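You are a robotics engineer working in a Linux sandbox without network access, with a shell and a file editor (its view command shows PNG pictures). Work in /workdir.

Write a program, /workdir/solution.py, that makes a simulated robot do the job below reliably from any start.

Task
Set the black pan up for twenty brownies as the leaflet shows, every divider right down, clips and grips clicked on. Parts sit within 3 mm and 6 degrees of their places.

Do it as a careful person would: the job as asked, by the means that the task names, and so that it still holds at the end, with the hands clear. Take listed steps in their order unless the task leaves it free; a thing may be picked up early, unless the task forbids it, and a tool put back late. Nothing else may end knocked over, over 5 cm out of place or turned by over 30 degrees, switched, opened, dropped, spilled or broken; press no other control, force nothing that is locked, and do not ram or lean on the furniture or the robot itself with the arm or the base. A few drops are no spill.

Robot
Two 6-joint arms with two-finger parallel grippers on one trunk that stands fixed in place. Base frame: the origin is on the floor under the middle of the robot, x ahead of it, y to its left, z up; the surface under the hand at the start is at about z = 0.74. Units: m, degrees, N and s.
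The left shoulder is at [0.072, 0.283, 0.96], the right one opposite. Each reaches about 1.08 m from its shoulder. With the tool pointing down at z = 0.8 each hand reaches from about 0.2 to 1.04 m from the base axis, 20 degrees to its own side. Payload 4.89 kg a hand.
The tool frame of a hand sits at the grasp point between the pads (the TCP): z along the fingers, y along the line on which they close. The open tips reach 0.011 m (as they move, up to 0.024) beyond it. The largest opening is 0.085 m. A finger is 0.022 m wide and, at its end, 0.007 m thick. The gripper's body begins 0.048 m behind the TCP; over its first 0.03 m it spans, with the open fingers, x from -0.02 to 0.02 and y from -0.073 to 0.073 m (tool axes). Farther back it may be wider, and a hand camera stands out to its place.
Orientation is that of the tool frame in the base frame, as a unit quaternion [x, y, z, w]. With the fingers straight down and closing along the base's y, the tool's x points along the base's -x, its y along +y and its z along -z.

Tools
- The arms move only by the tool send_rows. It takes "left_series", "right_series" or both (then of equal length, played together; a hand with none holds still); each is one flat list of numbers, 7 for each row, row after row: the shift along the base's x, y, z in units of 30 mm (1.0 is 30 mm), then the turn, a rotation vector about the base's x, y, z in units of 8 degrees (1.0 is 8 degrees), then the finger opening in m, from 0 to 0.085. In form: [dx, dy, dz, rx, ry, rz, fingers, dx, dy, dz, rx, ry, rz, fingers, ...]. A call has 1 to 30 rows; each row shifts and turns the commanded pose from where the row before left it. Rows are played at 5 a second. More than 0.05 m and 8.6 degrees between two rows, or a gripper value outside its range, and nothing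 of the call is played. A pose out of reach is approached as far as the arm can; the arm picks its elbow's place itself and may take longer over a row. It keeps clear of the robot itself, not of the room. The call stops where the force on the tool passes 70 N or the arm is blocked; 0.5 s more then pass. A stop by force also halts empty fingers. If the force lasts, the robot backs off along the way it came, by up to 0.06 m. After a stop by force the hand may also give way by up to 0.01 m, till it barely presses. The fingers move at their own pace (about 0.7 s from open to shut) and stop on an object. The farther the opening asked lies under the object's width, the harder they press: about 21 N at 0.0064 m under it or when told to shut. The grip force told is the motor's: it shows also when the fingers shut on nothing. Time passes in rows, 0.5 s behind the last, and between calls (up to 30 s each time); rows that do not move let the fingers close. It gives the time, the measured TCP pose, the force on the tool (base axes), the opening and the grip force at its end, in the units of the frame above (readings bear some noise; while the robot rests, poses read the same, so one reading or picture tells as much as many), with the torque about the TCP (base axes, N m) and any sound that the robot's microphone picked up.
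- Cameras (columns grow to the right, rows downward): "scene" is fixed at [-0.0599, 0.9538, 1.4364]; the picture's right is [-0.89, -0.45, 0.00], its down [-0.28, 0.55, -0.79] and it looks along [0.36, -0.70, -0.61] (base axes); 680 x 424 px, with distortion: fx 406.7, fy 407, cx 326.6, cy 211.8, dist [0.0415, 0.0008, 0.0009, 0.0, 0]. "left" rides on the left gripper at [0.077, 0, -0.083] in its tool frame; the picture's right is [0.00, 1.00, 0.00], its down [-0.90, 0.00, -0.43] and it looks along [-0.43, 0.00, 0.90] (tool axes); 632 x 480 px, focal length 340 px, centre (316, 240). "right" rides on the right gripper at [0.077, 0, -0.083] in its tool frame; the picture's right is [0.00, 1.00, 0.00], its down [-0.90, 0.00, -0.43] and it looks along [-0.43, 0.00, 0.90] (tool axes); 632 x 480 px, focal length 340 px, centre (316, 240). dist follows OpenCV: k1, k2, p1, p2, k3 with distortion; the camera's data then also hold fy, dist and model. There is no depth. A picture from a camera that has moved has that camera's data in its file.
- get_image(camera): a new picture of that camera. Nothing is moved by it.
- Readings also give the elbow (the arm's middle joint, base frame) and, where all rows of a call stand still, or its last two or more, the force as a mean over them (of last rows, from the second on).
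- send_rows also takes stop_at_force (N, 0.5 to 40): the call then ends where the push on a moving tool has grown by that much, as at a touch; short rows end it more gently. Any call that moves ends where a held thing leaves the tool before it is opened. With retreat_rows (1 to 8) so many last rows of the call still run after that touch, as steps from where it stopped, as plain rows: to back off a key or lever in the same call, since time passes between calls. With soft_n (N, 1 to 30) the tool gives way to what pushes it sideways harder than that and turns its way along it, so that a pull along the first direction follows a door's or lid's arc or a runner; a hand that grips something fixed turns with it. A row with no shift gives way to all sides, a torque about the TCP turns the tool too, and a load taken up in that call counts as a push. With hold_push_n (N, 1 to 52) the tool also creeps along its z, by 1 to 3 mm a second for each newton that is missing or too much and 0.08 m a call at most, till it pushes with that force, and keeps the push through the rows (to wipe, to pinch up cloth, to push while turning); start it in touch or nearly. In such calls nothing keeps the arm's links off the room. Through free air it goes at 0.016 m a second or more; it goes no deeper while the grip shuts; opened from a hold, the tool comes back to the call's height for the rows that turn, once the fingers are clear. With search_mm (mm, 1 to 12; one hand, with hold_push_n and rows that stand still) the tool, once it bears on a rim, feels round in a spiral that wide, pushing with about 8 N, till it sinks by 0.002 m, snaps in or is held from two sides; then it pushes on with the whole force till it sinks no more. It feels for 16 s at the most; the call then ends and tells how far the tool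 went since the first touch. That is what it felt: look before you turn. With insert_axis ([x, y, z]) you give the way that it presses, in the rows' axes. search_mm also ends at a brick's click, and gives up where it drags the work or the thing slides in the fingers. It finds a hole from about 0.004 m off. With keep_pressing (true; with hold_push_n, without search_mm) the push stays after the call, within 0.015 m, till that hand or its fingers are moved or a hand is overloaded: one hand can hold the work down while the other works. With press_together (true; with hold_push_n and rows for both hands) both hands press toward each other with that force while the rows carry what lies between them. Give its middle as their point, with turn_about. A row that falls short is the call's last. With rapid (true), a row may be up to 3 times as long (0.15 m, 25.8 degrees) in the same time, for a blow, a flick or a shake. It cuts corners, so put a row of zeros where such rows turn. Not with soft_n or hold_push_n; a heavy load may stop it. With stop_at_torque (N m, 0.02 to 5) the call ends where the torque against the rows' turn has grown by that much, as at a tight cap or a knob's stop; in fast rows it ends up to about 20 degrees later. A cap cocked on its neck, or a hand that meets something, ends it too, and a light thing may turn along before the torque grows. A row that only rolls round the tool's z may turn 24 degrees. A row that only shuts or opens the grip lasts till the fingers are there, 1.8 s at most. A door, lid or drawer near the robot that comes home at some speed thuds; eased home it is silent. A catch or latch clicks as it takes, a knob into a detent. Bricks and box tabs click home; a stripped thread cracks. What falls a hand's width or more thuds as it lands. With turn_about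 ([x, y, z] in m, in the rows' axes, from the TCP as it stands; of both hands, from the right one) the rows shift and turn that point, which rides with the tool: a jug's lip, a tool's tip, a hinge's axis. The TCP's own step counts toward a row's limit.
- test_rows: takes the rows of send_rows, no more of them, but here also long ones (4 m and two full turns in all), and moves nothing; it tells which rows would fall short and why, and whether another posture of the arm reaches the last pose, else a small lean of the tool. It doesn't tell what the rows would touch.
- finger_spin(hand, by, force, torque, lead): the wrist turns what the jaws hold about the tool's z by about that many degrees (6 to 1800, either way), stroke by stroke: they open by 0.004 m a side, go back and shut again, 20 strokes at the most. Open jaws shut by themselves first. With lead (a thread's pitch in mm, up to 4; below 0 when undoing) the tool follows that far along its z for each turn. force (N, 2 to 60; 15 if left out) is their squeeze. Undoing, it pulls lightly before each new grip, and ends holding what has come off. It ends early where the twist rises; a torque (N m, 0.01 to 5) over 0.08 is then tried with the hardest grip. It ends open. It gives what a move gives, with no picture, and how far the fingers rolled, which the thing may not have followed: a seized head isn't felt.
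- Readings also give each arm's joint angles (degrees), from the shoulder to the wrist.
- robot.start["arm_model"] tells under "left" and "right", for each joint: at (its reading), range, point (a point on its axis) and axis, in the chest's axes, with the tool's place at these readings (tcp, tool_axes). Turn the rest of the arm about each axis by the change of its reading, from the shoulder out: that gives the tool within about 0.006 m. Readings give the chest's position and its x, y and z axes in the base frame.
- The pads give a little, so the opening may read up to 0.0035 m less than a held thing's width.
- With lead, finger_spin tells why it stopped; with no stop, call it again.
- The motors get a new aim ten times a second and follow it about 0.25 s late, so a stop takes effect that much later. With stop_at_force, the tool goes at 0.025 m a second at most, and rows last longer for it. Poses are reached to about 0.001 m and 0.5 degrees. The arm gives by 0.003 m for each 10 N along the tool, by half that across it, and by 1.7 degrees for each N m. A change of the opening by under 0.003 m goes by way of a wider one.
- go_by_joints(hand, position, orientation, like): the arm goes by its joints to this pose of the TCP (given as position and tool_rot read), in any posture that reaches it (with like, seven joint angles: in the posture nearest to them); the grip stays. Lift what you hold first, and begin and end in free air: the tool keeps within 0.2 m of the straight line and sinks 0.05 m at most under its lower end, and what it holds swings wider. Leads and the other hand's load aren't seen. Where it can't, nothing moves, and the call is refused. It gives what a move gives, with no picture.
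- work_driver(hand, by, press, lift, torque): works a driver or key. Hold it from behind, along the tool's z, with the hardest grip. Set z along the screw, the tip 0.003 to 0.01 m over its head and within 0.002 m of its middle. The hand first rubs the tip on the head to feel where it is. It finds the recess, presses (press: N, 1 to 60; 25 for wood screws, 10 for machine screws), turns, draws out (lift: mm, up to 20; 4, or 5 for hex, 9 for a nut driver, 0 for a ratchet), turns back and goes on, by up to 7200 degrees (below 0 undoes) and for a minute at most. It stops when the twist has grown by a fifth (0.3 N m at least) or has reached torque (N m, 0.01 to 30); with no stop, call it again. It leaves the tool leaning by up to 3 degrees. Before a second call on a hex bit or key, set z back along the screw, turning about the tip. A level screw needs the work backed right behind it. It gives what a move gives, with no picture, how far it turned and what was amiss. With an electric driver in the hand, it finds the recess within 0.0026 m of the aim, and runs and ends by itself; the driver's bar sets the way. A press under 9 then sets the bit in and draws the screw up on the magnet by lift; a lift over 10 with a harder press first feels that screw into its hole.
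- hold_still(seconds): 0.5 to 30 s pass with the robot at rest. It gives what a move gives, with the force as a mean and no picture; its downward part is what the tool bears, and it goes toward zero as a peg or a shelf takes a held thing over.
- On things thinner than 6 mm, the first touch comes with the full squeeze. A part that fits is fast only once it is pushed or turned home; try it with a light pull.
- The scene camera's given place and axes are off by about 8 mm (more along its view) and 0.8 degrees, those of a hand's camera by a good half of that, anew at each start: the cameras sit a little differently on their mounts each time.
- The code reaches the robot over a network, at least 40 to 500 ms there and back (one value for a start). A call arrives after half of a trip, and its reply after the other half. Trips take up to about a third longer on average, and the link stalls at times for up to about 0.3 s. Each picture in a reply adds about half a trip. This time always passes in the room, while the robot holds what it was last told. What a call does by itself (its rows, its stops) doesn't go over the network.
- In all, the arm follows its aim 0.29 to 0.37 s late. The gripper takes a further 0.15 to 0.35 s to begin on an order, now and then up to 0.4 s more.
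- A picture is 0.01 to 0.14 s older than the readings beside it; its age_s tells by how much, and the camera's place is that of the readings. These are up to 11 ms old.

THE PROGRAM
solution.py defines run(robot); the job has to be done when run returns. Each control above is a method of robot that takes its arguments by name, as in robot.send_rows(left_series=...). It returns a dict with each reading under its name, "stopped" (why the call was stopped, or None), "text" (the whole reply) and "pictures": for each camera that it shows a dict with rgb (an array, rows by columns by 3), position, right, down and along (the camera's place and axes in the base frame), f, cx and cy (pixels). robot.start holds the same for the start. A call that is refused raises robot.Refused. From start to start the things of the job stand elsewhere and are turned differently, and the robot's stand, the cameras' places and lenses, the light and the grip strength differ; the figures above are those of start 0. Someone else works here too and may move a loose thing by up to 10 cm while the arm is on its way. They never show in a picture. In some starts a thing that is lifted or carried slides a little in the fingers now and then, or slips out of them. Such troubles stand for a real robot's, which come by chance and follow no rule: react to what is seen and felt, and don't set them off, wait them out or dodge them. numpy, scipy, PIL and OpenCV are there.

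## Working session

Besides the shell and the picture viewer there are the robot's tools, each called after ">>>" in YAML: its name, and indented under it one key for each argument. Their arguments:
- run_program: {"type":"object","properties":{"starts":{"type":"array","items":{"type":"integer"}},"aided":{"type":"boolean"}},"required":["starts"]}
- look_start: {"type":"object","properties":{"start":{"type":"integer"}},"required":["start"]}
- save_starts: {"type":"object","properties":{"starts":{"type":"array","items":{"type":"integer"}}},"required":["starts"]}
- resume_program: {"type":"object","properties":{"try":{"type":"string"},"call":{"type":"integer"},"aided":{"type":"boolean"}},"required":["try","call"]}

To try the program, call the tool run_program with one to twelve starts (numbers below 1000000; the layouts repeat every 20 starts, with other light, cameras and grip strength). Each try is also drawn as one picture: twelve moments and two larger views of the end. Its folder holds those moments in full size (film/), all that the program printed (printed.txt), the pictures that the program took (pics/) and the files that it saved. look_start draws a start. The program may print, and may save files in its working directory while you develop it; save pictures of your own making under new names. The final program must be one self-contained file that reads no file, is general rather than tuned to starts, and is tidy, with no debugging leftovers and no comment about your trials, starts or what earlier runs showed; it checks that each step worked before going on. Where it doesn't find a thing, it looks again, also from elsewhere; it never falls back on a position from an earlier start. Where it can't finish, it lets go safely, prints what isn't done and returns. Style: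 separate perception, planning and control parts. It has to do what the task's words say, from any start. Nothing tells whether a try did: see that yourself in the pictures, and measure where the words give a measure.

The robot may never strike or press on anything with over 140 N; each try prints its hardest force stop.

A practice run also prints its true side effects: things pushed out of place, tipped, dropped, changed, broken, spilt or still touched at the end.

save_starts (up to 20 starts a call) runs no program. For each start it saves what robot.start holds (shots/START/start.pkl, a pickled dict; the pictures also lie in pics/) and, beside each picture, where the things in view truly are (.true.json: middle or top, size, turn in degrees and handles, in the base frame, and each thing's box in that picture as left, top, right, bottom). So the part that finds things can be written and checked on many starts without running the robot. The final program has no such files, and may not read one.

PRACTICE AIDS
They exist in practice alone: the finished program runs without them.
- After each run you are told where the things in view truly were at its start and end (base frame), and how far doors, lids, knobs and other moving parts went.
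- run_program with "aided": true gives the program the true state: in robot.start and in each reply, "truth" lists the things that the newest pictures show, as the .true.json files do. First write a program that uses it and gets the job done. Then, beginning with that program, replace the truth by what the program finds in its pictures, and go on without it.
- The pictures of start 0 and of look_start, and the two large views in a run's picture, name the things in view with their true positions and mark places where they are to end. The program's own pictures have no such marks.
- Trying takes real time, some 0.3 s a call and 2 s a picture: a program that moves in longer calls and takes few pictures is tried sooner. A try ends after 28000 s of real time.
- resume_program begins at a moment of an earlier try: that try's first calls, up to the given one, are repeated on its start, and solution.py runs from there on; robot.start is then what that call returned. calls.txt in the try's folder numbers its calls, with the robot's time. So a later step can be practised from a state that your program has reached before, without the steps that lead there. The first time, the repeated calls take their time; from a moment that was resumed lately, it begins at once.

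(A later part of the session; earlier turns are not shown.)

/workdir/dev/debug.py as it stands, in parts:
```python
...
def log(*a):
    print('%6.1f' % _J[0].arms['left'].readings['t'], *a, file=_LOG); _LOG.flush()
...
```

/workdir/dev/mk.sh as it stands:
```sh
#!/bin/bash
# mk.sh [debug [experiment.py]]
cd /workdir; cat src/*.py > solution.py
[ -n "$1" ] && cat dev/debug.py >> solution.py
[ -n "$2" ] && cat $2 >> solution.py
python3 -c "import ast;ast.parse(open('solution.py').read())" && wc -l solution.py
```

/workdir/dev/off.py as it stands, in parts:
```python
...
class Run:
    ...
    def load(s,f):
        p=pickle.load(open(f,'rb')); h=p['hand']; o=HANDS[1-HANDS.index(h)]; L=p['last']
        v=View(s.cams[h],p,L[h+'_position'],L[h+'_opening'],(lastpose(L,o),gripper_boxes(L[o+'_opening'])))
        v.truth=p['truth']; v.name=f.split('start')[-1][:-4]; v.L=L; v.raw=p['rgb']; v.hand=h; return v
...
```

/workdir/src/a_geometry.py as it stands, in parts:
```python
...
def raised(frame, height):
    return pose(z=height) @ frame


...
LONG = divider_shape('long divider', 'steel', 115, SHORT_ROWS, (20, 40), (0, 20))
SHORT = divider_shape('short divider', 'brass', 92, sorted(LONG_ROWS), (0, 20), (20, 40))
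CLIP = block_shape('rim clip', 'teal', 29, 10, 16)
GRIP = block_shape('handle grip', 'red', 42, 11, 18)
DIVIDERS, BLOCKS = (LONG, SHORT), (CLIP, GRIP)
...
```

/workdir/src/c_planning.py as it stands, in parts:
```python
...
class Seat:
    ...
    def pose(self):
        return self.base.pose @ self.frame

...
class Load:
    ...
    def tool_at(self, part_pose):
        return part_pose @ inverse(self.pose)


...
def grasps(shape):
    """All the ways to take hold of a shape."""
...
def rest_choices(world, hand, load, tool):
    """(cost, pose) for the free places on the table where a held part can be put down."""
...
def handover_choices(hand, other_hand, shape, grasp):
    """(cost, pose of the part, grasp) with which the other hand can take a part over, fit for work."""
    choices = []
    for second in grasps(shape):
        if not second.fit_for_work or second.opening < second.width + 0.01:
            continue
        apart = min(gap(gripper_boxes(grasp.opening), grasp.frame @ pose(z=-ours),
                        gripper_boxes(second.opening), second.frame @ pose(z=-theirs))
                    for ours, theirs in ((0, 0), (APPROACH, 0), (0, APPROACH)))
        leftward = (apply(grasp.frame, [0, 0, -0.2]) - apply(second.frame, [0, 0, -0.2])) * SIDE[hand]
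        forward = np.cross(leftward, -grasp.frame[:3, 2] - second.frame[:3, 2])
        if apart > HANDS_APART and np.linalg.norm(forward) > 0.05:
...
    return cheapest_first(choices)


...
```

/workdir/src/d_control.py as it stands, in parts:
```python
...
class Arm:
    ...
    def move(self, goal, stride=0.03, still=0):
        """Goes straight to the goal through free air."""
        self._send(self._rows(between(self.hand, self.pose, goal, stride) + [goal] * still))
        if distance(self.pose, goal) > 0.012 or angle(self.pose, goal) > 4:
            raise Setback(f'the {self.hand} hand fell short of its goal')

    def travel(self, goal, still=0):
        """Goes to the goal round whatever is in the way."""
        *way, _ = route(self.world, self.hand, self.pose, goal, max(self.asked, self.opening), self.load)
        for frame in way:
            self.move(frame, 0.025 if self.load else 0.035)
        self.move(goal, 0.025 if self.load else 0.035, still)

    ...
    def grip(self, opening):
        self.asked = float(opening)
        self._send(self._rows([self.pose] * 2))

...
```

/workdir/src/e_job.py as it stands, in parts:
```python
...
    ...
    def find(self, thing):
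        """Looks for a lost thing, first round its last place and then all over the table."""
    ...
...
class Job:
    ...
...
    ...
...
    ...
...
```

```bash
            axes = np.array([forward, leftward, np.cross(forward, leftward)])
            held = pose(*-shape.middle)
            held[:3] = axes / np.linalg.norm(axes, axis=1, keepdims=True) @ held[:3]
            for yaw in (0, 25, -25, 50, -50):
                frame = pose(*MEETING_PLACE, yaw) @ held
                effort = strain(hand, frame @ grasp.frame) + strain(other_hand, frame @ second.frame)
                choices.append((2 * second.cost + effort + abs(yaw) / 50, frame, second))
    return cheapest_first(choices)


def tipped(home, shape, end, offset, pitch, roll):
    """A pose off `home` in which one lower corner, at the end +1 or -1, is the lowest point.

    offset: that corner's shift toward its end, toward its side, and up.
    """
    corner = pose(end * shape.high[0], shape.high[1])
    return home @ pose(end * offset[0], *offset[1:]) @ corner @ pose(pitch=end * pitch, roll=-roll) @ inverse(corner)
''')
sub(c,"APPROACH = 0.04\n","APPROACH = 0.04\nRELEASE = 0.01\nHANDS_APART = 6 * MM\n")
sub(c,'''    """Where a part belongs in its base. `lip` is how far above that it first meets its guides."""

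    def __init__(self, shape, base, x, y, z, yaw, lip):
        self.shape, self.base, self.lip = shape, base, lip * MM
''','''    """Where a part belongs in its base.

    `lip` is how far above that it first meets its guides, `drop` how far above it the fingers may let go.
    """

    def __init__(self, shape, base, x, y, z, yaw, lip, drop=0):
        self.shape, self.base, self.lip, self.drop = shape, base, lip * MM, drop * MM
''')
sub(c,"Seat(SHORT, world.insert, x, 0, 3, 90, 40)","Seat(SHORT, world.insert, x, 0, 3, 90, 40, drop=24)")
sub(c,"Seat(LONG, world.insert, 0, y, 3, 0, 39 if y else 77)","Seat(LONG, world.insert, 0, y, 3, 0, 39 if y else 77, drop=5)")
sub(g,"import itertools","import functools\nimport itertools")
sub(d,"self.grip(load.grasp.width + 0.01)","self.grip(load.grasp.width + RELEASE)")
E
cat > src/e_job.py <<'E'


# ======================================================================================
# The job
# ======================================================================================

ATTEMPTS = 7
TABLE_MIDDLE, TABLE_RADIUS = (0.48, 0.17), 0.55
OVERVIEWS = ((('left', 0.47, 0.5, 0), ('right', 0.45, -0.04, 0)),
             (('right', 0.45, -0.3, 0), ('right', 0.5, 0.1, 80), ('left', 0.45, 0.25, -80), ('left', 0.55, 0.68, 0)))
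ALL_ROUND = ((-130, 30, 0.34), (-70, 30, 0.34), (0, 0, 0.4), (0, 35, 0.34), (70, 30, 0.34), (130, 30, 0.34))
TRIES = np.array([(0, 0), (0, 1.3), (0, -1.3), (1.5, 0), (-1.5, 0)]) * MM
HOVER = 14 * MM


class Lookout:
    """Takes the pictures and keeps the world's poses up to date."""

    def __init__(self, world, arms, seats):
        self.world, self.arms, self.seats = world, arms, seats

    def free_arm(self, place):
        """An arm with nothing in its hand, on the place's side if possible, with the other one parked."""
        return min(self.arms.values(), key=lambda arm: (arm.load is not None, SIDE[arm.hand] * (0.05 - place[1]))).alone()

    def aim(self, arm, target, yaws, slant, reach):
        """Turns the camera on the target along the first heading that the arm can take; tells whether it could."""
        for extra, yaw in itertools.product((0, 0.07), yaws):
            tool = viewpoint(target, yaw, slant, reach + extra)
            if (np.isfinite(strain(arm.hand, tool)) and self.world.clearance(gripper_boxes(WIDE_OPEN), tool) > 0.03
                    and arm.reaches(tool)):
                arm.asked = arm.asked if arm.load else WIDE_OPEN
                arm.travel(tool, still=2)
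                return True
        return False

    def look_round(self, arm, target, directions):
        """Views of the target from those of the (heading, slant, distance) that the arm can take."""
        return [arm.look() for yaw, slant, reach in directions if self.aim(arm, target, [yaw], slant, reach)]

    def overview(self, spots):
        return [view for hand, x, y, yaw in spots
                for view in self.look_round(self.arms[hand].alone(), np.array([x, y, TABLE_Z]), [(yaw, 0, 0.48)])]

    def correct(self, views, thing):
        """Corrects the pose of a thing that stands on the table or in its base; tells whether it shows there."""
        result = best_fit(views, thing.shape, thing.pose, IN_ITS_BASE if thing.on else STANDING, self.world.others(thing))
        if result.holds():
            self.world.put(thing, result.pose)
        return result.holds()

    def refit(self, views, thing):
        if not self.correct(views, thing):
            self.lose(thing)

    def confirm(self, views, thing):
        """Makes sure that whatever the views show of a thing is where it should be."""
        result = fit(views, thing.shape, thing.pose, BARELY, self.world.others(thing), reaches=(4, 3, 2))
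        if result.count >= 25 and result.support < 0.35:
            self.lose(thing)

    def lose(self, thing):
        thing.lost, thing.on = True, None
        raise Setback(f'the {thing.shape.name} is not where it was')

    def spot(self, views, thing, centre, radius, fallen=False):
        """Searches the views for a thing that stands on the table, or has fallen; tells whether it shows."""
        if fallen:
            seats = [seat.pose for seat in self.seats if seat.shape is thing.shape and seat.base.known]
            frame = any_pose(views, self.world, thing, centre, radius, seats)
        else:
            frame = standing_pose(views, self.world, thing, centre, radius)
        if frame is not None:
            self.world.put(thing, frame if thing.pose is None else nearest_turn(frame, thing.pose))
        return frame is not None

    def find_near(self, thing, turn):
        """Looks for a thing from all round its last place; `turn` varies the viewpoints."""
        place, fallen = np.r_[thing.middle[:2], TABLE_Z + 0.025], thing.shape not in (PAN, HOLDER)
        views = self.look_round(self.free_arm(place), place, [(yaw + turn, *rest) for yaw, *rest in ALL_ROUND])
        for base in (self.world.pan, self.world.holder):
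            if base.known and np.linalg.norm(base.middle - place) < 0.22:
                self.correct(views, base)
        return any(self.spot(views, thing, place, radius, fallen) for radius in (0.12, 0.22))

    def find(self, thing):
        """Looks for a lost thing, first round its last place and then all over the table."""
        thing.searches += 1
        turn = wrap(23 * (thing.searches - 1), 60)
        if thing.pose is not None and self.find_near(thing, turn):
            return
        views = []
        for spots in OVERVIEWS:
            views += self.overview(spots)
            if self.spot(views, thing, TABLE_MIDDLE, TABLE_RADIUS, thing.shape not in (PAN, HOLDER)):
                thing.lost = True
                if self.find_near(thing, turn + 15):
                    return
        raise Setback(f'the {thing.shape.name} is nowhere to be seen')

    def calibrate(self):
        """Finds the pan and fits both cameras' mounts to views of it from all sides. Gives all the views."""
        overviews = []
        for spots in OVERVIEWS:
            overviews += self.overview(spots)
            for _, rough in search(overviews, PAN, standing_poses(overviews, PAN, TABLE_MIDDLE, 0.3), number=3)[:1]:
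                across = wrap(heading(rough.pose) - 90, 180)
                directions = [(across - 90, 0, 0.27), (across, 25, 0.36), (across + 90, 0, 0.27), (across + 90, 30, 0.36)]
                views = [view for hand in ('right', 'left')
                         for view in self.look_round(self.arms[hand].alone(), apply(rough.pose, PAN.middle), directions)]
                result = fit(views + overviews, PAN, rough.pose, reaches=(14, 10, 6, 4, 3, 2, 2), calibrate=True)
                if result.holds(0.75):
                    self.world.put(self.world.pan, result.pose)
                    return overviews, views
                for arm in self.arms.values():
                    arm.camera.mount = np.eye(4)
        raise Setback('the pan is nowhere to be seen')

    def survey(self):
        """Finds everything that the job needs, and the leaflet that it has to keep clear of."""
        world = self.world
        overviews, close_views = self.calibrate()
        frame = leaflet_pose(overviews[1:2] + close_views[1::2])
        if frame is not None:
            world.put(world.leaflet, frame)
        for thing in world.things:
            if thing.lost and thing.shape in (HOLDER, INSERT, *BLOCKS):
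                if not self.spot(overviews, thing, TABLE_MIDDLE, TABLE_RADIUS):
                    self.find(thing)
        self.read_holder()

    def read_holder(self):
        """Notes which slots hold the brass dividers and which the steel ones."""
        world, holder = self.world, self.world.holder
        across = wrap(heading(holder.pose) - 90, 180)
        views = self.look_round(self.free_arm(holder.middle), holder.middle, [(across, 20, 0.33), (across + 90, 0, 0.33)])
        self.refit(views, holder)
        slots = sorted((holder.pose @ slot for slot in holder_slots()), key=lambda slot: brassiness(views, slot))
        for divider, slot in zip([thing for thing in world.things if thing.shape in DIVIDERS], slots):
            world.put(divider, slot)
            divider.on = holder
        self.refit(views, holder)

    def review_pan(self, arm):
        """Measures the pan and the insert in it from above, and gives the views."""
        pan, insert = self.world.pan, self.world.insert
        across = wrap(heading(pan.pose) - 90, 180)
        if not self.aim(arm, pan.middle, [across, across + 90, across - 90], 5, 0.3):
            raise Setback('the pan cannot be seen from above')
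        views = [arm.look()]
        self.refit(views, pan)
        if insert.on is pan:
            self.correct(views, insert)
        return views

    def inspect(self, arm):
        """Shows a held divider to the other hand's camera, to learn how it sits in the fingers."""
        load, world = arm.load, self.world
        shown = [pose(*MEETING_PLACE, yaw) @ pose(*-load.part.shape.middle) for yaw in (0, 180)]
        shown = min(shown, key=lambda frame: strain(arm.hand, load.tool_at(frame)))
        arm.alone().travel(load.tool_at(shown), still=2)
        facing = 90 * SIDE[arm.hand]
        views = self.look_round(arm.other, load.part.middle, [(facing - 22, 50, 0.3), (facing + 22, 50, 0.3)])
        arm.alone().check_load()
        result = best_fit(views, load.part.shape, load.part.pose, IN_THE_FINGERS, world.others(load.part))
        if result.holds(0.5):
            load.pose = load.grasp.squared(inverse(arm.pose) @ result.pose)


class Job:
    def __init__(self, robot):
        self.world, readings = World(), dict(robot.start)
        left, right = (Arm(robot, hand, readings, self.world) for hand in HANDS)
        left.other, right.other = right, left
        self.arms = {'left': left, 'right': right}
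        self.seats = leaflet_steps(self.world)
        self.lookout = Lookout(self.world, self.arms, self.seats)

    @property
    def loaded_arm(self):
        return next((arm for arm in self.arms.values() if arm.load), None)

    # Taking ----------------------------------------------------------------------------

    def choose(self, seat):
        """The free part for a seat: one that has strayed goes first, else the nearest."""
        taken = [other.part for other in self.seats]
        free = [thing for thing in self.world.things if thing.shape is seat.shape and thing not in taken]
        return min(free, key=lambda thing: (thing.on is not None, distance(thing.pose, seat.pose)))

    def way_in(self, arm, load, seat, *via):
        """The way round in which the arm can bring its load into the seat; None if it cannot."""
        for _, turn in seat_choices(self.world, arm.hand, load, via[-1] if via else arm.pose, seat):
            there = load.tool_at(seat.pose @ turn)
            if arm.alone().reaches(*via, raised(there, 0.1), there):
                return turn
        return None

    def fetch(self, part, seat=None):
        """Gets a part into a hand with a grasp that is fit for work, and for the seat if one is given."""
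        choices = pick_choices(self.world, part)

        def way_there(grasp):
            tool = part.pose @ grasp.frame
            return raised(tool, 0.08), tool, raised(tool, 0.08)

        for _, hand, grasp in [choice for choice in choices if choice[2].fit_for_work][:30]:
            arm, load = self.arms[hand], Load(part, grasp, inverse(grasp.frame))
            if self.way_in(arm, load, seat, *way_there(grasp)) is not None if seat else arm.alone().reaches(*way_there(grasp)):
                self.pick(arm, part, grasp)
                return arm
        relays = [(cost + more, self.arms[hand], grasp, frame, second) for cost, hand, grasp in choices[:60]
                  for more, frame, second in handover_choices(hand, self.arms[hand].other.hand, part.shape, grasp)[:2]]
        for _, arm, grasp, frame, second in cheapest_first(relays)[:30]:
            if arm.alone().reaches(*way_there(grasp), frame @ grasp.frame) and arm.other.reaches(frame @ second.frame):
                self.pick(arm, part, grasp)
                self.hand_over(arm, frame, second)
                return arm.other
        self.lookout.lose(part)

    def pick(self, arm, part, grasp):
        lookout, witness = self.lookout, part.on or part
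        at_rest = witness.shape not in DIVIDERS and standing(witness.pose)
        yaw = heading(part.pose @ grasp.frame @ FINGERS_DOWN)
        if at_rest and lookout.aim(arm, witness.middle, [yaw, 0, yaw + 180], 10, 0.19 if witness.shape in BLOCKS else 0.33):
            lookout.refit([arm.look()], witness)
        try:
            load = arm.grasp(part, grasp)
            if load is None:
                lookout.lose(part)
            if at_rest:
                lookout.confirm([arm.look()], witness)
        except Setback:
            arm.withdraw(grasp.opening)
            raise
        load.sure, part.on, arm.load = at_rest, None, load
        arm.feel(raised(arm.pose, 0.02), 15)

    def hand_over(self, giver, frame, grasp):
        """Holds the part out at a pose, where the other hand takes it with the grasp."""
        taker, part = giver.other, giver.load.part
        giver.travel(giver.load.tool_at(frame))
        taker.asked = grasp.opening
        taker.travel(part.pose @ grasp.frame @ pose(z=-0.12))
        load = taker.grasp(part, grasp)
        if load is None:
            taker.withdraw(grasp.opening, 0.12)
            giver.check_load()
            raise Setback(f'the {part.shape.name} could not be handed over')
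        opening, giver.load, taker.load = giver.load.grasp.opening, None, load
        giver.withdraw(opening, 0.12)

    def put_down(self, arm):
        """Sets whatever the arm holds on a free place on the table."""
        load = arm.load
        for _, frame in itertools.islice(rest_choices(self.world, arm.hand, load, arm.pose), 30):
            tool = load.tool_at(frame)
            if arm.alone().reaches(raised(tool, 0.1), tool):
                arm.travel(raised(tool, HOVER))
                arm.feel(raised(tool, -8 * MM), 4 if load.part.shape is INSERT else 3, stride=2 * MM)
                arm.let_go()
                self.world.put(load.part, frame)
                load.part.lost = load.part.shape in DIVIDERS
                return
        raise Setback(f'there is no place to put the {load.part.shape.name} down')

    # Seating ---------------------------------------------------------------------------

    def height_left(self, arm, home):
        return (inverse(home) @ arm.pose @ arm.load.pose)[2, 3]

    def lean_in(self, arm, seat, home):
        """Dips one end in, the insert's by a corner, feels for the wall at that end, levels the part and lowers it."""
        load, shape = arm.load, seat.shape
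        end = -1 if load.grasp.frame[0, 3] > 0 else 1
        roll, aside = (3, 2.5 * MM) if shape is INSERT else (0, 0)
        dipped, short = seat.lip - 5 * MM, (2 if load.sure else 3.5) * MM

        def tool(offset, pitch=5, roll=0):
            return load.tool_at(tipped(home, shape, end, offset, pitch, roll))

        arm.settle(tool((-short, -aside, seat.lip + HOVER), roll=roll))
        if arm.feel(tool((-short, -aside, dipped), roll=roll), 2, stride=2 * MM):
            return False
        if aside:
            arm.feel(tool((-short, 0.8 * aside, dipped), roll=roll), 3, stride=1.5 * MM)
            if arm.feel(tool((-short, 0.8 * aside, dipped)), 2, stride=2 * MM):
                return False
        arm.feel(tool((6 * MM, 0, dipped)), 2.2, stride=0.6 * MM)
        corner = apply(inverse(home) @ arm.pose @ load.pose, [end * shape.high[0], 0, 0])
        shift = end * corner[0] - shape.high[0] + 0.2 * MM
        if arm.feel(tool((shift, 0, dipped), pitch=0), 3, stride=2 * MM):
            return False
        arm.feel(tool((shift, 0, -4 * MM), pitch=0), 4, give=2)
        return self.height_left(arm, home) < 13 * MM

    def slot_in(self, arm, seat, home):
        """Lowers a short divider till the fingers stand on the long ones; it drops the rest when let go."""
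        arm.settle(arm.load.tool_at(raised(home, seat.lip + HOVER)))
        arm.feel(arm.load.tool_at(raised(home, 14 * MM)), 4, give=2)
        return self.height_left(arm, home) < 28 * MM

    def click_on(self, arm, seat, home):
        """Presses a clip or a grip on till it snaps; where no snap is heard, a light pull tells."""
        arm.settle(arm.load.tool_at(raised(home, seat.lip + HOVER)))
        arm.sounds = ''
        arm.feel(arm.load.tool_at(raised(home, -8 * MM)), 9, stride=2 * MM, give=2)
        if 'snap' in arm.sounds:
            return True
        arm.feel(raised(arm.pose, 2 * MM), 15)
        return arm.feel(raised(arm.pose, 8 * MM), 4, stride=MM)

    def press_down(self, arm, seat):
        """Presses on a part with the shut fingers; tells whether it is right down."""
        tool = nearest_turn(seat.pose @ pose(z=seat.shape.size[2] + tip_reach(0)) @ FINGERS_DOWN, arm.pose)
        if not np.isfinite(strain(arm.hand, tool)):
            tool = tool @ HALF_TURN
        if distance(arm.pose, tool) > 2 * APPROACH or angle(arm.pose, tool) > 5 or np.linalg.norm((arm.pose - tool)[:2, 3]) > 4 * MM:
            arm.travel(raised(tool, APPROACH / 2))
        arm.grip(0)
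        arm.feel(raised(tool, -4 * MM), 6 if seat.shape in DIVIDERS else 9, give=2)
        height = arm.pose[2, 3] - tool[2, 3]
        arm.move(raised(arm.pose, APPROACH))
        return abs(height) < 2.2 * MM

    def place(self, arm, seat):
        load, turn = arm.load, self.way_in(arm, arm.load, seat)
        if turn is None:
            self.put_down(arm)
            raise Setback(f'the {seat.shape.name} cannot be put in as it is held')
        home = seat.pose @ turn
        method = {INSERT: self.lean_in, LONG: self.lean_in, SHORT: self.slot_in}.get(seat.shape, self.click_on)
        arm.travel(load.tool_at(raised(home, seat.lip + HOVER + 4 * MM)), still=2)
        self.lookout.confirm([arm.look()], self.world.pan)
        for offset in TRIES:
            if method(arm, seat, home @ pose(*offset)):
                arm.let_go()
                self.world.put(load.part, home)
                return
            arm.feel(raised(arm.pose, max(0, seat.lip + HOVER - self.height_left(arm, home))), 8)
        raise Setback(f'the {seat.shape.name} does not go in')

    def fill(self, seat):
        """Brings a part into its seat and makes sure of it."""
        arm = self.loaded_arm
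        part = arm.load.part if arm else self.choose(seat)
        fell_in = arm is None and seat.holds(part)
        if fell_in:
            arm = self.lookout.free_arm(part.middle)
        else:
            if arm is None and part.shape not in DIVIDERS and not standing(part.pose):
                self.put_down(self.fetch(part))
            arm = arm or self.fetch(part, seat)
            if not arm.load.sure:
                self.remeasure(arm)
            self.place(arm, seat)
        if (part.shape in DIVIDERS or fell_in and part.shape in BLOCKS) and not self.press_down(arm, seat):
            self.lookout.lose(part)
        part.on = seat.base
        views = self.lookout.review_pan(arm)
        self.lookout.confirm(views, part)
        seat.part = part

    # Recovering ------------------------------------------------------------------------

    def remeasure(self, arm):
        """Learns how a part sits in the hand: a divider is inspected, anything else is put down and taken afresh."""
        if arm.load.part.shape in DIVIDERS:
            self.lookout.inspect(arm)
        else:
            name = arm.load.part.shape.name
            self.put_down(arm)
            raise Setback(f'the {name} has to be taken afresh')

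    def recover(self):
        """After a setback: finds what is lost and measures the pan again."""
        for thing in self.world.things:
            if thing.lost and thing is not self.world.leaflet:
                self.lookout.find(thing)
        if self.loaded_arm:
            self.loaded_arm.load.sure = False
        self.lookout.review_pan(self.lookout.free_arm(self.world.pan.middle))

    def attempt(self, step, *arguments, recover=None):
        """Runs a step till it works, or gives up; tells which."""
        for count in range(ATTEMPTS):
            try:
                if count and recover:
                    recover()
                step(*arguments)
                return True
            except Setback as setback:
                print('Setback:', setback)
        return False

    def check_all(self):
        """Looks at the finished pan; a part that doesn't show in its seat is seen to again."""
        views = self.lookout.review_pan(self.lookout.free_arm(self.world.pan.middle))
        for seat in self.seats:
            try:
                if seat.part is None:
                    self.fill(seat)
                else:
                    self.lookout.confirm(views, seat.part)
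            except Setback:
                seat.part = None
                raise

    def leave(self):
        """Frees the hands and takes them clear of the work."""
        if self.loaded_arm:
            self.put_down(self.loaded_arm)
        for arm in self.arms.values():
            arm.park()

    def run(self):
        done = (self.attempt(self.lookout.survey)
                and all(self.attempt(self.fill, seat, recover=self.recover) for seat in self.seats)
                and self.attempt(self.check_all, recover=self.recover))
        self.attempt(self.leave)
        missing = [seat.shape.name for seat in self.seats if seat.part is None]
        print('The pan is set up.' if done else 'Not done: ' + (', '.join(missing) or 'the last check'))


def run(robot):
    Job(robot).run()
E
python3 - <<'E'
def sub(f,a,b,n=1):
    s=open(f).read(); assert s.count(a)>=1,(f,a); open(f,'w').write(s.replace(a,b,n))
def cut(f,a,b,new):
    s=open(f).read(); i=s.index(a); j=s.index(b,i) if b else len(s); open(f,'w').write(s[:i]+new+s[j:])
g='/workdir/src/a_geometry.py'; c='/workdir/src/c_planning.py'; d='/workdir/src/d_control.py'
sub(g,"self.shape, self.pose, self.on, self.lost = shape, None, None, True","self.shape, self.pose, self.on, self.lost, self.searches = shape, None, None, True, 0")
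sub(c,'''        return self.base.pose @ self.frame
''','''        return self.base.pose @ self.frame

    def holds(self, part):
        return distance(part.pose, self.pose) < 1.5 * MM and angle(nearest_turn(part.pose, self.pose), self.pose) < 1.5
''')
sub(c,'''    """A part in a hand, with its pose in the tool frame."""

    def __init__(self, part, grasp, in_hand):
        self.part, self.grasp, self.pose = part, grasp, in_hand
''','''    """A part in a hand, with its pose in the tool frame; that is `sure` if it was taken from a known rest."""

    def __init__(self, part, grasp, in_hand):
        self.part, self.grasp, self.pose, self.sure = part, grasp, in_hand, False
''')
cut(d,"        if self.load:\n            part = self.load.part","    def reaches",'''        self._track_load('left the tool' in (stopped or ''))
        return bool(stopped)

    def _track_load(self, gone=False):
        if self.load:
            part = self.load.part
            self.world.put(part, self.pose @ self.load.pose)
            if gone or self.opening < self.load.grasp.width * 0.45:
                self.load, part.lost = None, True
                raise Setback(f'the {part.shape.name} slipped out of the fingers')

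    def check_load(self):
        """Makes sure that the part is still in the fingers."""
        self._send(self._rows([self.pose] * 2))

''')
cut(d,"    def let_go(self)","    def look",'''    def grasp(self, part, grasp):
        """Goes to a part and shuts the fingers on it. Gives it as a load; None if they didn't get it."""
        tool = part.pose @ grasp.frame
        self.asked = grasp.opening
        self.travel(tool @ pose(z=-APPROACH))
        self.settle(tool @ pose(z=-APPROACH + 5 * MM))
        if grasp.grope:
            self.feel(tool @ pose(z=-2 * grasp.grope), 5)
            self.feel(tool @ pose(z=grasp.grope), 3, stride=MM)
        else:
            self.feel(tool, 5)
        if distance(self.pose, tool) > 3 * MM + grasp.grope:
            return None
        tool = self.pose
        self.grip(0)
        if not max(grasp.width * 0.45, grasp.width - 4 * MM) < self.opening < grasp.width + 2 * MM:
            return None
        load = Load(part, grasp, grasp.squared(inverse(tool) @ part.pose))
        self.world.put(part, self.pose @ load.pose)
        return load

    def withdraw(self, opening, length=APPROACH):
        """Opens the fingers and draws them back."""
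        self.grip(opening)
        self.move(self.pose @ pose(z=-length), 0.015)

    def let_go(self):
        load, self.load = self.load, None
        self.withdraw(load.grasp.width + RELEASE)

    def park(self):
        if distance(self.pose, parking(self.hand)) > 0.02:
            self.travel(parking(self.hand))

    def alone(self):
        """This arm, with the other one out of its way."""
        self.other.park()
        return self

''')
E
python3 - <<'E'
s=open('/workdir/dev/debug.py').read()
i=s.index("_wrap(Job, 'refit'"); j=s.index("_wrap(Arm, 'feel'")
s=s[:i]+'''_wrap(Lookout, 'correct', _b_refit, lambda self, s, r, views, thing, *a, **k: log('  correct', thing.shape.name, r, _sup(), _e(inverse(s) @ thing.pose), _true(thing)))
_wrap(Lookout, 'confirm', _clear, lambda self, s, r, views, thing: log('  confirm', thing.shape.name, _sup(), _true(thing)))
_wrap(Lookout, 'spot', lambda self, *a, **k: (_FITS.clear(), _time.time())[1], lambda self, s, r, views, thing, *a, **k: log('  spot', thing.shape.name, r, _sup(), _true(thing), '%.0fs' % (_time.time() - s), 'pics', [v.n for v in views], 'index', self.world.things.index(thing), a[1:], thing.pose is not None and thing.middle * 1000))
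_wrap(Lookout, 'lose', lambda self, thing: log('  lose', thing.shape.name, _sup(), _true(thing)))
_wrap(Lookout, 'find', lambda self, thing: log(' find', thing.shape.name))
_wrap(Lookout, 'inspect', lambda self, arm: (_FITS.clear(), arm.load.pose.copy())[1], lambda self, s, r, arm: (self.world.put(arm.load.part, arm.pose @ arm.load.pose), log('  inspect', _sup(), _e(inverse(s) @ arm.load.pose), _true(arm.load.part))))
_wrap(Job, 'fill', lambda self, seat: log('== fill', seat.shape.name, seat.frame[:3, 3] * 1000))
_wrap(Job, 'check_all', lambda self: log('== check'))
_wrap(Job, 'put_down', lambda self, arm: (log(' put_down', arm.hand), arm.load.part)[1], lambda self, s, r, arm: log('  down at', s.middle * 1000))
_wrap(Job, 'hand_over', lambda self, arm, frame, g: log(' hand_over', attitude(arm.hand, arm.load.tool_at(frame)), attitude(arm.other.hand, frame @ g.frame), 'at', g.frame[:3, 3] * 1000))
_wrap(Job, 'pick', lambda self, arm, part, g, *a, **k: log(' pick', arm.hand, part.shape.name, part.middle * 1000, 'roll', g.roll, 'at', g.frame[:3, 3] * 1000, 'open %.0f' % (g.opening * 1000), 'att', attitude(arm.hand, part.pose @ g.frame)))
_wrap(Arm, 'grasp', None, lambda self, s, r, part, g: log('  held', r is not None, self.opening, self.readings[self.hand + '_finger_force'], r and _e(r.pose @ g.frame), self.readings[self.hand + '_wrist_force']))
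for _m in ('lean_in', 'slot_in', 'click_on'):
    _wrap(Job, _m, None, lambda self, s, r, arm, seat, home, *a, _m=_m: log(' ', _m, r, _e(inverse(home) @ arm.pose @ arm.load.pose), arm.sounds[-60:]))
_wrap(Job, 'press_down', None, lambda self, s, r, arm, home, *a: log('  press', r))
_pc = pick_choices
def pick_choices(world, part):
    t = _time.time(); r = _pc(world, part); log('  choices', len(r), sum(c[2].fit_for_work for c in r), '%.1fs' % (_time.time() - t)); return r
'''+s[j:]
s=s.replace("_wrap(Arm, 'move', None, None)","_wrap(Arm, 'move', None, None)\n_send0 = Arm._send\ndef _send(self, rows, **k):\n    r = _send0(self, rows, **k)\n    if r and 'stop_at_force' not in k: log('    STOPPED', self.hand, self.readings['stopped'])\n    return r\nArm._send = _send")
open('/workdir/dev/debug.py','w').write(s)
E
cd /workdir; dev/mk.sh d; python3 - <<'E'
import time
for f in ('a_geometry','b_perception','c_planning'): exec(open('/workdir/src/%s.py'%f).read())
np.set_printoptions(precision=0,suppress=True)
for S in (LONG,SHORT,CLIP,GRIP):
    t=time.time(); G=grasps(S); print(S.name,len(G),sum(g.fit_for_work for g in G),'%.1f'%(time.time()-t))
    for roll in (90,180):
        for g in [g for g in G if g.roll==roll and g.opening>g.width+0.01 and g.frame[0,3]>=-1e-6 and abs(g.frame[0,2])<0.01]:
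            t=time.time(); H=handover_choices('right','left',S,g)
            print('  ',roll,g.frame[:3,3]*1000,g.frame[0,0].round(),len(H),'%.2fs'%(time.time()-t),*(['%.1f'%H[0][0],H[0][2].frame[:3,3]*1000,attitude('right',H[0][1]@g.frame),attitude('left',H[0][1]@H[0][2].frame)] if H else []))
E
```

```text
1646 solution.py
long divider 336 140 0.1
   90 [ -0. -20.  20.] -1.0 185 0.40s 10.4 [46.  0. 44.] [44.  7. 14. -5.] [-45.  -7. -13.  21.]
   90 [  0. -20.  20.] 1.0 127 0.41s 11.3 [-46.   0.  44.] [ 44.  -7.  16. 156.] [-45.   7. -14.   5.]
   90 [ 46. -20.  20.] -1.0 172 0.35s 5.6 [-0.  0. 44.] [ 44.  -7.  13. -21.] [-45.   7. -13.   5.]
   90 [ 46. -20.  20.] 1.0 119 0.33s 6.6 [-0.  0. 44.] [ 44.  -7.  13. 159.] [-45.   7. -13.   5.]
   90 [ 69. -20.  20.] -1.0 172 0.37s 5.6 [-0.  0. 44.] [ 44. -10.  12. -25.] [-44.  10. -13.   1.]
   90 [ 69. -20.  20.] 1.0 122 0.30s 6.5 [-0.  0. 44.] [ 44. -10.  12. 155.] [-44.  10. -13.   1.]
   90 [ 92. -20.  20.] -1.0 176 0.29s 5.6 [-0.  0. 44.] [ 43. -13.  11. -27.] [-44.  13. -13.  -3.]
   90 [ 92. -20.  20.] 1.0 128 0.36s 6.4 [-0.  0. 44.] [ 43. -13.  11. 153.] [-44.  13. -13.  -3.]
   180 [-0. -0. -4.] -1.0 192 0.42s 20.0 [58.  0. 41.] [69.  0.  6. 84.] [-81.  -0.  -1. -89.]
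   180 [ 0. -0. -4.] 1.0 192 0.43s 20.0 [-58.   0.  41.] [69. -0.  6. 84.] [-81.   0.  -1. -89.]
   180 [46. -0. -4.] -1.0 169 0.32s 15.2 [-12.   0.  41.] [ 69.  -0.   3. -93.] [-81.   0.  -4. -86.]
   180 [46. -0. -4.] 1.0 167 0.36s 15.2 [-12.   0.  41.] [69. -0.  3. 87.] [-81.   0.  -4. -86.]
   180 [69. -0. -4.] -1.0 144 0.41s 15.3 [-12.   0.  41.] [ 67.  -0.   2. -92.] [-83.   0.  -3. -87.]
   180 [69. -0. -4.] 1.0 144 0.38s 15.2 [-12.   0.  41.] [67. -0.  2. 88.] [-83.   0.  -3. -87.]
   180 [92. -0. -4.] -1.0 167 0.40s 15.3 [-12.   0.  41.] [ 64.  -0.   1. -91.] [-86.   0.  -3. -87.]
   180 [92. -0. -4.] 1.0 169 0.45s 15.3 [-12.   0.  41.] [64. -0.  1. 89.] [-86.   0.  -3. -87.]
short divider 336 140 0.1
   90 [ -0. -20.  20.] -1.0 154 0.38s 10.9 [43.  0. 46.] [43.  5. 14.  7.] [-47.  -5. -11.  17.]
   90 [  0. -20.  20.] 1.0 110 0.26s 11.7 [-43.   0.  46.] [ 43.  -5.  16. 143.] [-47.   5. -12.   6.]
   90 [ 37. -20.  20.] -1.0 157 0.34s 6.1 [-6.  0. 46.] [ 43.  -5.  13. -34.] [-47.   5. -12.   6.]
   90 [ 37. -20.  20.] 1.0 110 0.43s 6.9 [-6.  0. 46.] [ 43.  -5.  13. 146.] [-47.   5. -12.   6.]
   90 [ 55. -20.  20.] -1.0 162 0.40s 5.6 [-0.  0. 46.] [ 44.  -8.  13. -23.] [-45.   8. -13.   3.]
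   90 [ 55. -20.  20.] 1.0 114 0.35s 6.5 [-0.  0. 46.] [ 44.  -8.  13. 157.] [-45.   8. -13.   3.]
   90 [ 74. -20.  20.] -1.0 180 0.36s 5.6 [-0.  0. 46.] [ 43. -10.  12. -25.] [-45.  10. -13.  -0.]
   90 [ 74. -20.  20.] 1.0 124 0.37s 6.5 [-0.  0. 46.] [ 43. -10.  12. 155.] [-45.  10. -13.  -0.]
   180 [-0. -0. -6.] -1.0 192 0.41s 19.9 [49.  0. 43.] [71.  0.  5. 85.] [-79.  -0.  -2. -88.]
   180 [ 0. -0. -6.] 1.0 192 0.40s 19.9 [-49.   0.  43.] [71. -0.  5. 85.] [-79.   0.  -2. -88.]
   180 [37. -0. -6.] -1.0 178 0.39s 15.2 [-12.   0.  43.] [ 71.  -0.   3. -93.] [-79.   0.  -3. -87.]
   180 [37. -0. -6.] 1.0 174 0.41s 15.1 [-12.   0.  43.] [71. -0.  3. 87.] [-79.   0.  -3. -87.]
   180 [55. -0. -6.] -1.0 160 0.44s 15.2 [-12.   0.  43.] [ 68.  -0.   2. -92.] [-82.   0.  -3. -87.]
   180 [55. -0. -6.] 1.0 160 0.46s 15.2 [-12.   0.  43.] [68. -0.  2. 88.] [-82.   0.  -3. -87.]
   180 [74. -0. -6.] -1.0 174 0.47s 15.3 [-12.   0.  43.] [ 66.  -0.   2. -92.] [-84.   0.  -3. -87.]
   180 [74. -0. -6.] 1.0 178 0.40s 15.2 [-12.   0.  43.] [66. -0.  2. 88.] [-84.   0.  -3. -87.]
rim clip 784 168 0.2
   90 [ -0. -17.   8.] -1.0 0 0.27s
   90 [  0. -17.   8.] 1.0 0 0.28s
   90 [ 12. -17.   8.] -1.0 30 0.32s 13.9 [-29.   0.  29.] [ 42.  -3.  15. -50.] [-48.   4. -12.   7.]
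   90 [ 12. -17.   8.] 1.0 22 0.30s 14.5 [-29.   0.  29.] [ 42.  -3.  15. 130.] [-48.   4. -12.   7.]
   90 [ 17. -17.   8.] -1.0 49 0.29s 11.5 [-23.   0.  29.] [ 42.  -3.  15. -49.] [-48.   4. -12.   7.]
   90 [ 17. -17.   8.] 1.0 35 0.27s 12.1 [-23.   0.  29.] [ 42.  -3.  15. 131.] [-48.   4. -12.   7.]
   90 [ 23. -17.   8.] -1.0 67 0.28s 10.9 [-18.   0.  29.] [ 43.  -5.  14. -36.] [-46.   5. -13.   7.]
   90 [ 23. -17.   8.] 1.0 47 0.33s 11.7 [-18.   0.  29.] [ 43.  -5.  14. 144.] [-46.   5. -13.   7.]
   180 [ -0.  -0. -10.] -1.0 18 0.26s 18.8 [38.  0. 24.] [58.  0. 10. 80.] [-62.  -0.  -6. -84.]
   180 [  0.  -0. -10.] 1.0 18 0.27s 18.8 [-38.   0.  24.] [58.  0. 10. 80.] [-62.  -0.  -6. -84.]
   180 [ 12.  -0. -10.] -1.0 58 0.32s 16.5 [-32.   0.  24.] [ 57.   0.   9. -99.] [-63.  -0.  -6. -84.]
   180 [ 12.  -0. -10.] 1.0 65 0.34s 16.4 [-32.   0.  24.] [57.  0.  9. 81.] [-63.  -0.  -6. -84.]
   180 [ 17.  -0. -10.] -1.0 94 0.34s 11.7 [-20.   0.  24.] [ 58.   0.   8. -98.] [-62.  -0.  -7. -83.]
   180 [ 17.  -0. -10.] 1.0 102 0.34s 11.6 [-20.   0.  24.] [58.  0.  8. 82.] [-62.  -0.  -7. -83.]
   180 [ 23.  -0. -10.] -1.0 117 0.37s 11.7 [-20.   0.  24.] [ 57.   0.   8. -98.] [-63.  -0.  -7. -83.]
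   180 [ 23.  -0. -10.] 1.0 120 0.39s 11.6 [-20.   0.  24.] [57.  0.  8. 82.] [-63.  -0.  -7. -83.]
handle grip 784 168 0.2
   90 [ -0. -16.   9.] -1.0 64 0.31s 13.8 [37.  0. 29.] [42.  3. 15. 19.] [-47.  -3. -11.  15.]
   90 [  0. -16.   9.] 1.0 47 0.29s 14.5 [-37.   0.  29.] [ 42.  -3.  16. 130.] [-47.   3. -12.   8.]
   90 [ 17. -16.   9.] -1.0 71 0.30s 11.0 [-23.   0.  28.] [ 43.  -5.  15. -36.] [-46.   5. -13.   7.]
   90 [ 17. -16.   9.] 1.0 51 0.32s 11.7 [-23.   0.  28.] [ 43.  -5.  15. 144.] [-46.   5. -13.   7.]
   90 [ 25. -16.   9.] -1.0 91 0.34s 6.7 [-12.   0.  29.] [ 42.  -3.  14. -48.] [-47.   3. -13.   9.]
   90 [ 25. -16.   9.] 1.0 67 0.33s 7.3 [-12.   0.  29.] [ 42.  -3.  14. 132.] [-47.   3. -13.   9.]
   90 [ 34. -16.   9.] -1.0 120 0.32s 6.2 [-6.  0. 28.] [ 43.  -5.  14. -35.] [-46.   5. -13.   7.]
   90 [ 34. -16.   9.] 1.0 87 0.36s 6.9 [-6.  0. 28.] [ 43.  -5.  14. 145.] [-46.   5. -13.   7.]
   180 [-0. -0. -8.] -1.0 91 0.34s 16.4 [37.  0. 24.] [58.  0. 10. 80.] [-62.  -0.  -6. -84.]
   180 [ 0. -0. -8.] 1.0 91 0.33s 16.4 [-37.   0.  24.] [58.  0. 10. 80.] [-62.  -0.  -6. -84.]
   180 [17. -0. -8.] -1.0 122 0.32s 11.7 [-20.   0.  24.] [ 58.   0.   8. -98.] [-62.  -0.  -7. -83.]
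   180 [17. -0. -8.] 1.0 124 0.27s 11.6 [-20.   0.  24.] [58.  0.  8. 82.] [-62.  -0.  -7. -83.]
   180 [25. -0. -8.] -1.0 122 0.30s 11.7 [-20.   0.  24.] [ 57.   0.   8. -98.] [-63.  -0.  -7. -83.]
   180 [25. -0. -8.] 1.0 124 0.38s 11.6 [-20.   0.  24.] [57.  0.  8. 82.] [-63.  -0.  -7. -83.]
   180 [34. -0. -8.] -1.0 163 0.30s 11.7 [-20.   0.  24.] [ 56.   0.   8. -98.] [-64.  -0.  -6. -84.]
   180 [34. -0. -8.] 1.0 165 0.29s 11.6 [-20.   0.  24.] [56.  0.  8. 82.] [-64.  -0.  -6. -84.]
```

```bash
cd /workdir && python3 - <<'E'
def sub(f,a,b,n=1):
    s=open(f).read(); assert s.count(a)>=1,(f,a); open(f,'w').write(s.replace(a,b,n))
c='/workdir/src/c_planning.py'
sub(c,'''    for second in grasps(shape):
        if not second.fit_for_work or second.opening < second.width + 0.01:
            continue
''','''    for second in sorted(grasps(shape), key=lambda second: second.cost):
        if not second.fit_for_work or second.opening < second.width + 0.01 or len(choices) >= 50:
            continue
''')
E
cat > dev/x_ho.py <<'E'

# unit test: lay parts down on their sides, then recover them
def tumble(job, shape, roll, where):
    part = next(t for t in job.world.things if t.shape is shape)
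    arm = job.fetch(part)
    frame = next(f for _, f in rest_choices(job.world, arm.hand, arm.load, where))
    arm.travel(arm.load.tool_at(raised(frame, 0.1)))
    arm.move(arm.load.tool_at(raised(frame, 0.06 if roll > 40 else 0.015) @ pose(roll=roll)))
    arm.load = None; part.lost = True; arm.grip(arm.opening + 0.03); arm.move(raised(arm.pose, 0.08))
    return part
def experiment(job, robot):
    job.attempt(job.lookout.survey)
    for shape, roll in ((SHORT, 30), (CLIP, 60), (LONG, -30), (GRIP, -70)):
        try:
            log('== tumble', shape.name)
            part = tumble(job, shape, roll, pose(0.35, 0.3, 0.8))
            job.lookout.find(part)
            arm = job.fetch(part)
            if shape in DIVIDERS: job.lookout.inspect(arm)
            job.put_down(arm)
            job.lookout.find(part)
        except Setback as e:
            log('failed', e); job.attempt(job.leave)
E
dev/mk.sh d dev/x_ho.py
```

```text
1669 solution.py
```

>>> run_program:
  starts: [0,4]
  aided: true

```text
start 0: the program ran to its end; ended at 367 s after 174 calls; force stops 1, the hardest at 70 N; side effects: none; picture: runs/016_start0/film.png
truly, at the start (base frame, m): square-cornered baking pan middle [0.481, 0.126, 0.768], turned -94.0 degrees; lifting insert middle [0.419, 0.584, 0.78], turned 31.0 degrees; long divider middle [0.437, -0.198, 0.768], turned -77.0 degrees; long divider middle [0.469, -0.19, 0.768], turned -77.0 degrees; long divider middle [0.501, -0.183, 0.768], turned -77.0 degrees; short divider middle [0.309, -0.229, 0.768], turned -77.0 degrees; short divider middle [0.341, -0.221, 0.768], turned -77.0 degrees; short divider middle [0.373, -0.213, 0.768], turned -77.0 degrees; short divider middle [0.405, -0.206,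 0.768], turned -77.0 degrees; rim clip middle [0.288, 0.225, 0.748], turned -68.0 degrees; handle grip middle [0.318, 0.314, 0.749], turned 180.0 degrees; rim clip middle [0.316, 0.146, 0.748], turned -156.0 degrees; handle grip middle [0.307, -0.037, 0.749], turned -134.0 degrees; leaflet middle [0.736, 0.079, 0.873], turned -92.0 degrees; strip holder middle [0.405, -0.206, 0.751], turned -77.0 degrees
truly, at the end (base frame, m): square-cornered baking pan middle [0.481, 0.125, 0.768], turned -94.0 degrees; lifting insert middle [0.419, 0.584, 0.78], turned 31.0 degrees; long divider middle [0.437, -0.198, 0.768], turned -77.0 degrees; long divider middle [0.469, -0.19, 0.768], turned -77.0 degrees; long divider middle [0.355, 0.42, 0.742], turned -1.0 degrees; short divider middle [0.309, -0.229, 0.768], turned -77.0 degrees; short divider middle [0.341, -0.221, 0.768], turned -77.0 degrees; short divider middle [0.373, -0.213, 0.768], turned -77.0 degrees; short divider middle [0.426, 0.373, 0.741], turned 45.0 degrees; rim clip middle [0.288, 0.225, 0.748], turned -68.0 degrees; handle grip middle [0.318, 0.314, 0.749], turned 180.0 degrees; rim clip middle [0.64, -0.24, 0.748], turned -135.0 degrees; handle grip middle [0.399, 0.361, 0.751], turned -135.0 degrees
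Setback: the right hand fell short of its goal

start 4: the program ran to its end; ended at 600 s after 262 calls; force stops 0; side effects: none; picture: runs/016_start4/film.png
truly, at the start (base frame, m): square-cornered baking pan middle [0.59, 0.146, 0.768], turned -95.0 degrees; lifting insert middle [0.577, 0.445, 0.78], turned 173.0 degrees; long divider middle [0.588, -0.231, 0.768], turned -102.0 degrees; long divider middle [0.621, -0.238, 0.768], turned -102.0 degrees; long divider middle [0.653, -0.245, 0.768], turned -102.0 degrees; short divider middle [0.459, -0.202, 0.768], turned -102.0 degrees; short divider middle [0.492, -0.209, 0.768], turned -102.0 degrees; short divider middle [0.524, -0.216, 0.768], turned -102.0 degrees; short divider middle [0.556, -0.224, 0.768], turned -102.0 degrees; rim clip middle [0.368, 0.081, 0.748], turned -2.0 degrees; handle grip middle [0.348, 0.307, 0.749], turned -86.0 degrees; rim clip middle [0.422, -0.005, 0.748], turned -112.0 degrees; handle grip middle [0.355, -0.078, 0.749], turned 10.0 degrees; strip holder middle [0.556, -0.224, 0.751], turned -102.0 degrees; leaflet middle [0.848, 0.118, 0.873], turned -90.0 degrees
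truly, at the end (base frame, m): square-cornered baking pan middle [0.59, 0.146, 0.768], turned -95.0 degrees; lifting insert middle [0.577, 0.445, 0.78], turned 173.0 degrees; long divider middle [0.588, -0.231, 0.768], turned -102.0 degrees; long divider middle [0.621, -0.238, 0.768], turned -102.0 degrees; long divider middle [0.321, 0.185, 0.741], turned -179.0 degrees; short divider middle [0.459, -0.202, 0.768], turned -102.0 degrees; short divider middle [0.492, -0.209, 0.768], turned -102.0 degrees; short divider middle [0.32, -0.18, 0.741], turned -180.0 degrees; short divider middle [0.556, -0.224, 0.768], turned -102.0 degrees; rim clip middle [0.368, 0.081, 0.748], turned -2.0 degrees; handle grip middle [0.348, 0.307, 0.749], turned -86.0 degrees; rim clip middle [0.358, 0.238, 0.748], turned 180.0 degrees; handle grip middle [0.36, 0.159, 0.75], turned -90.0 degrees
```

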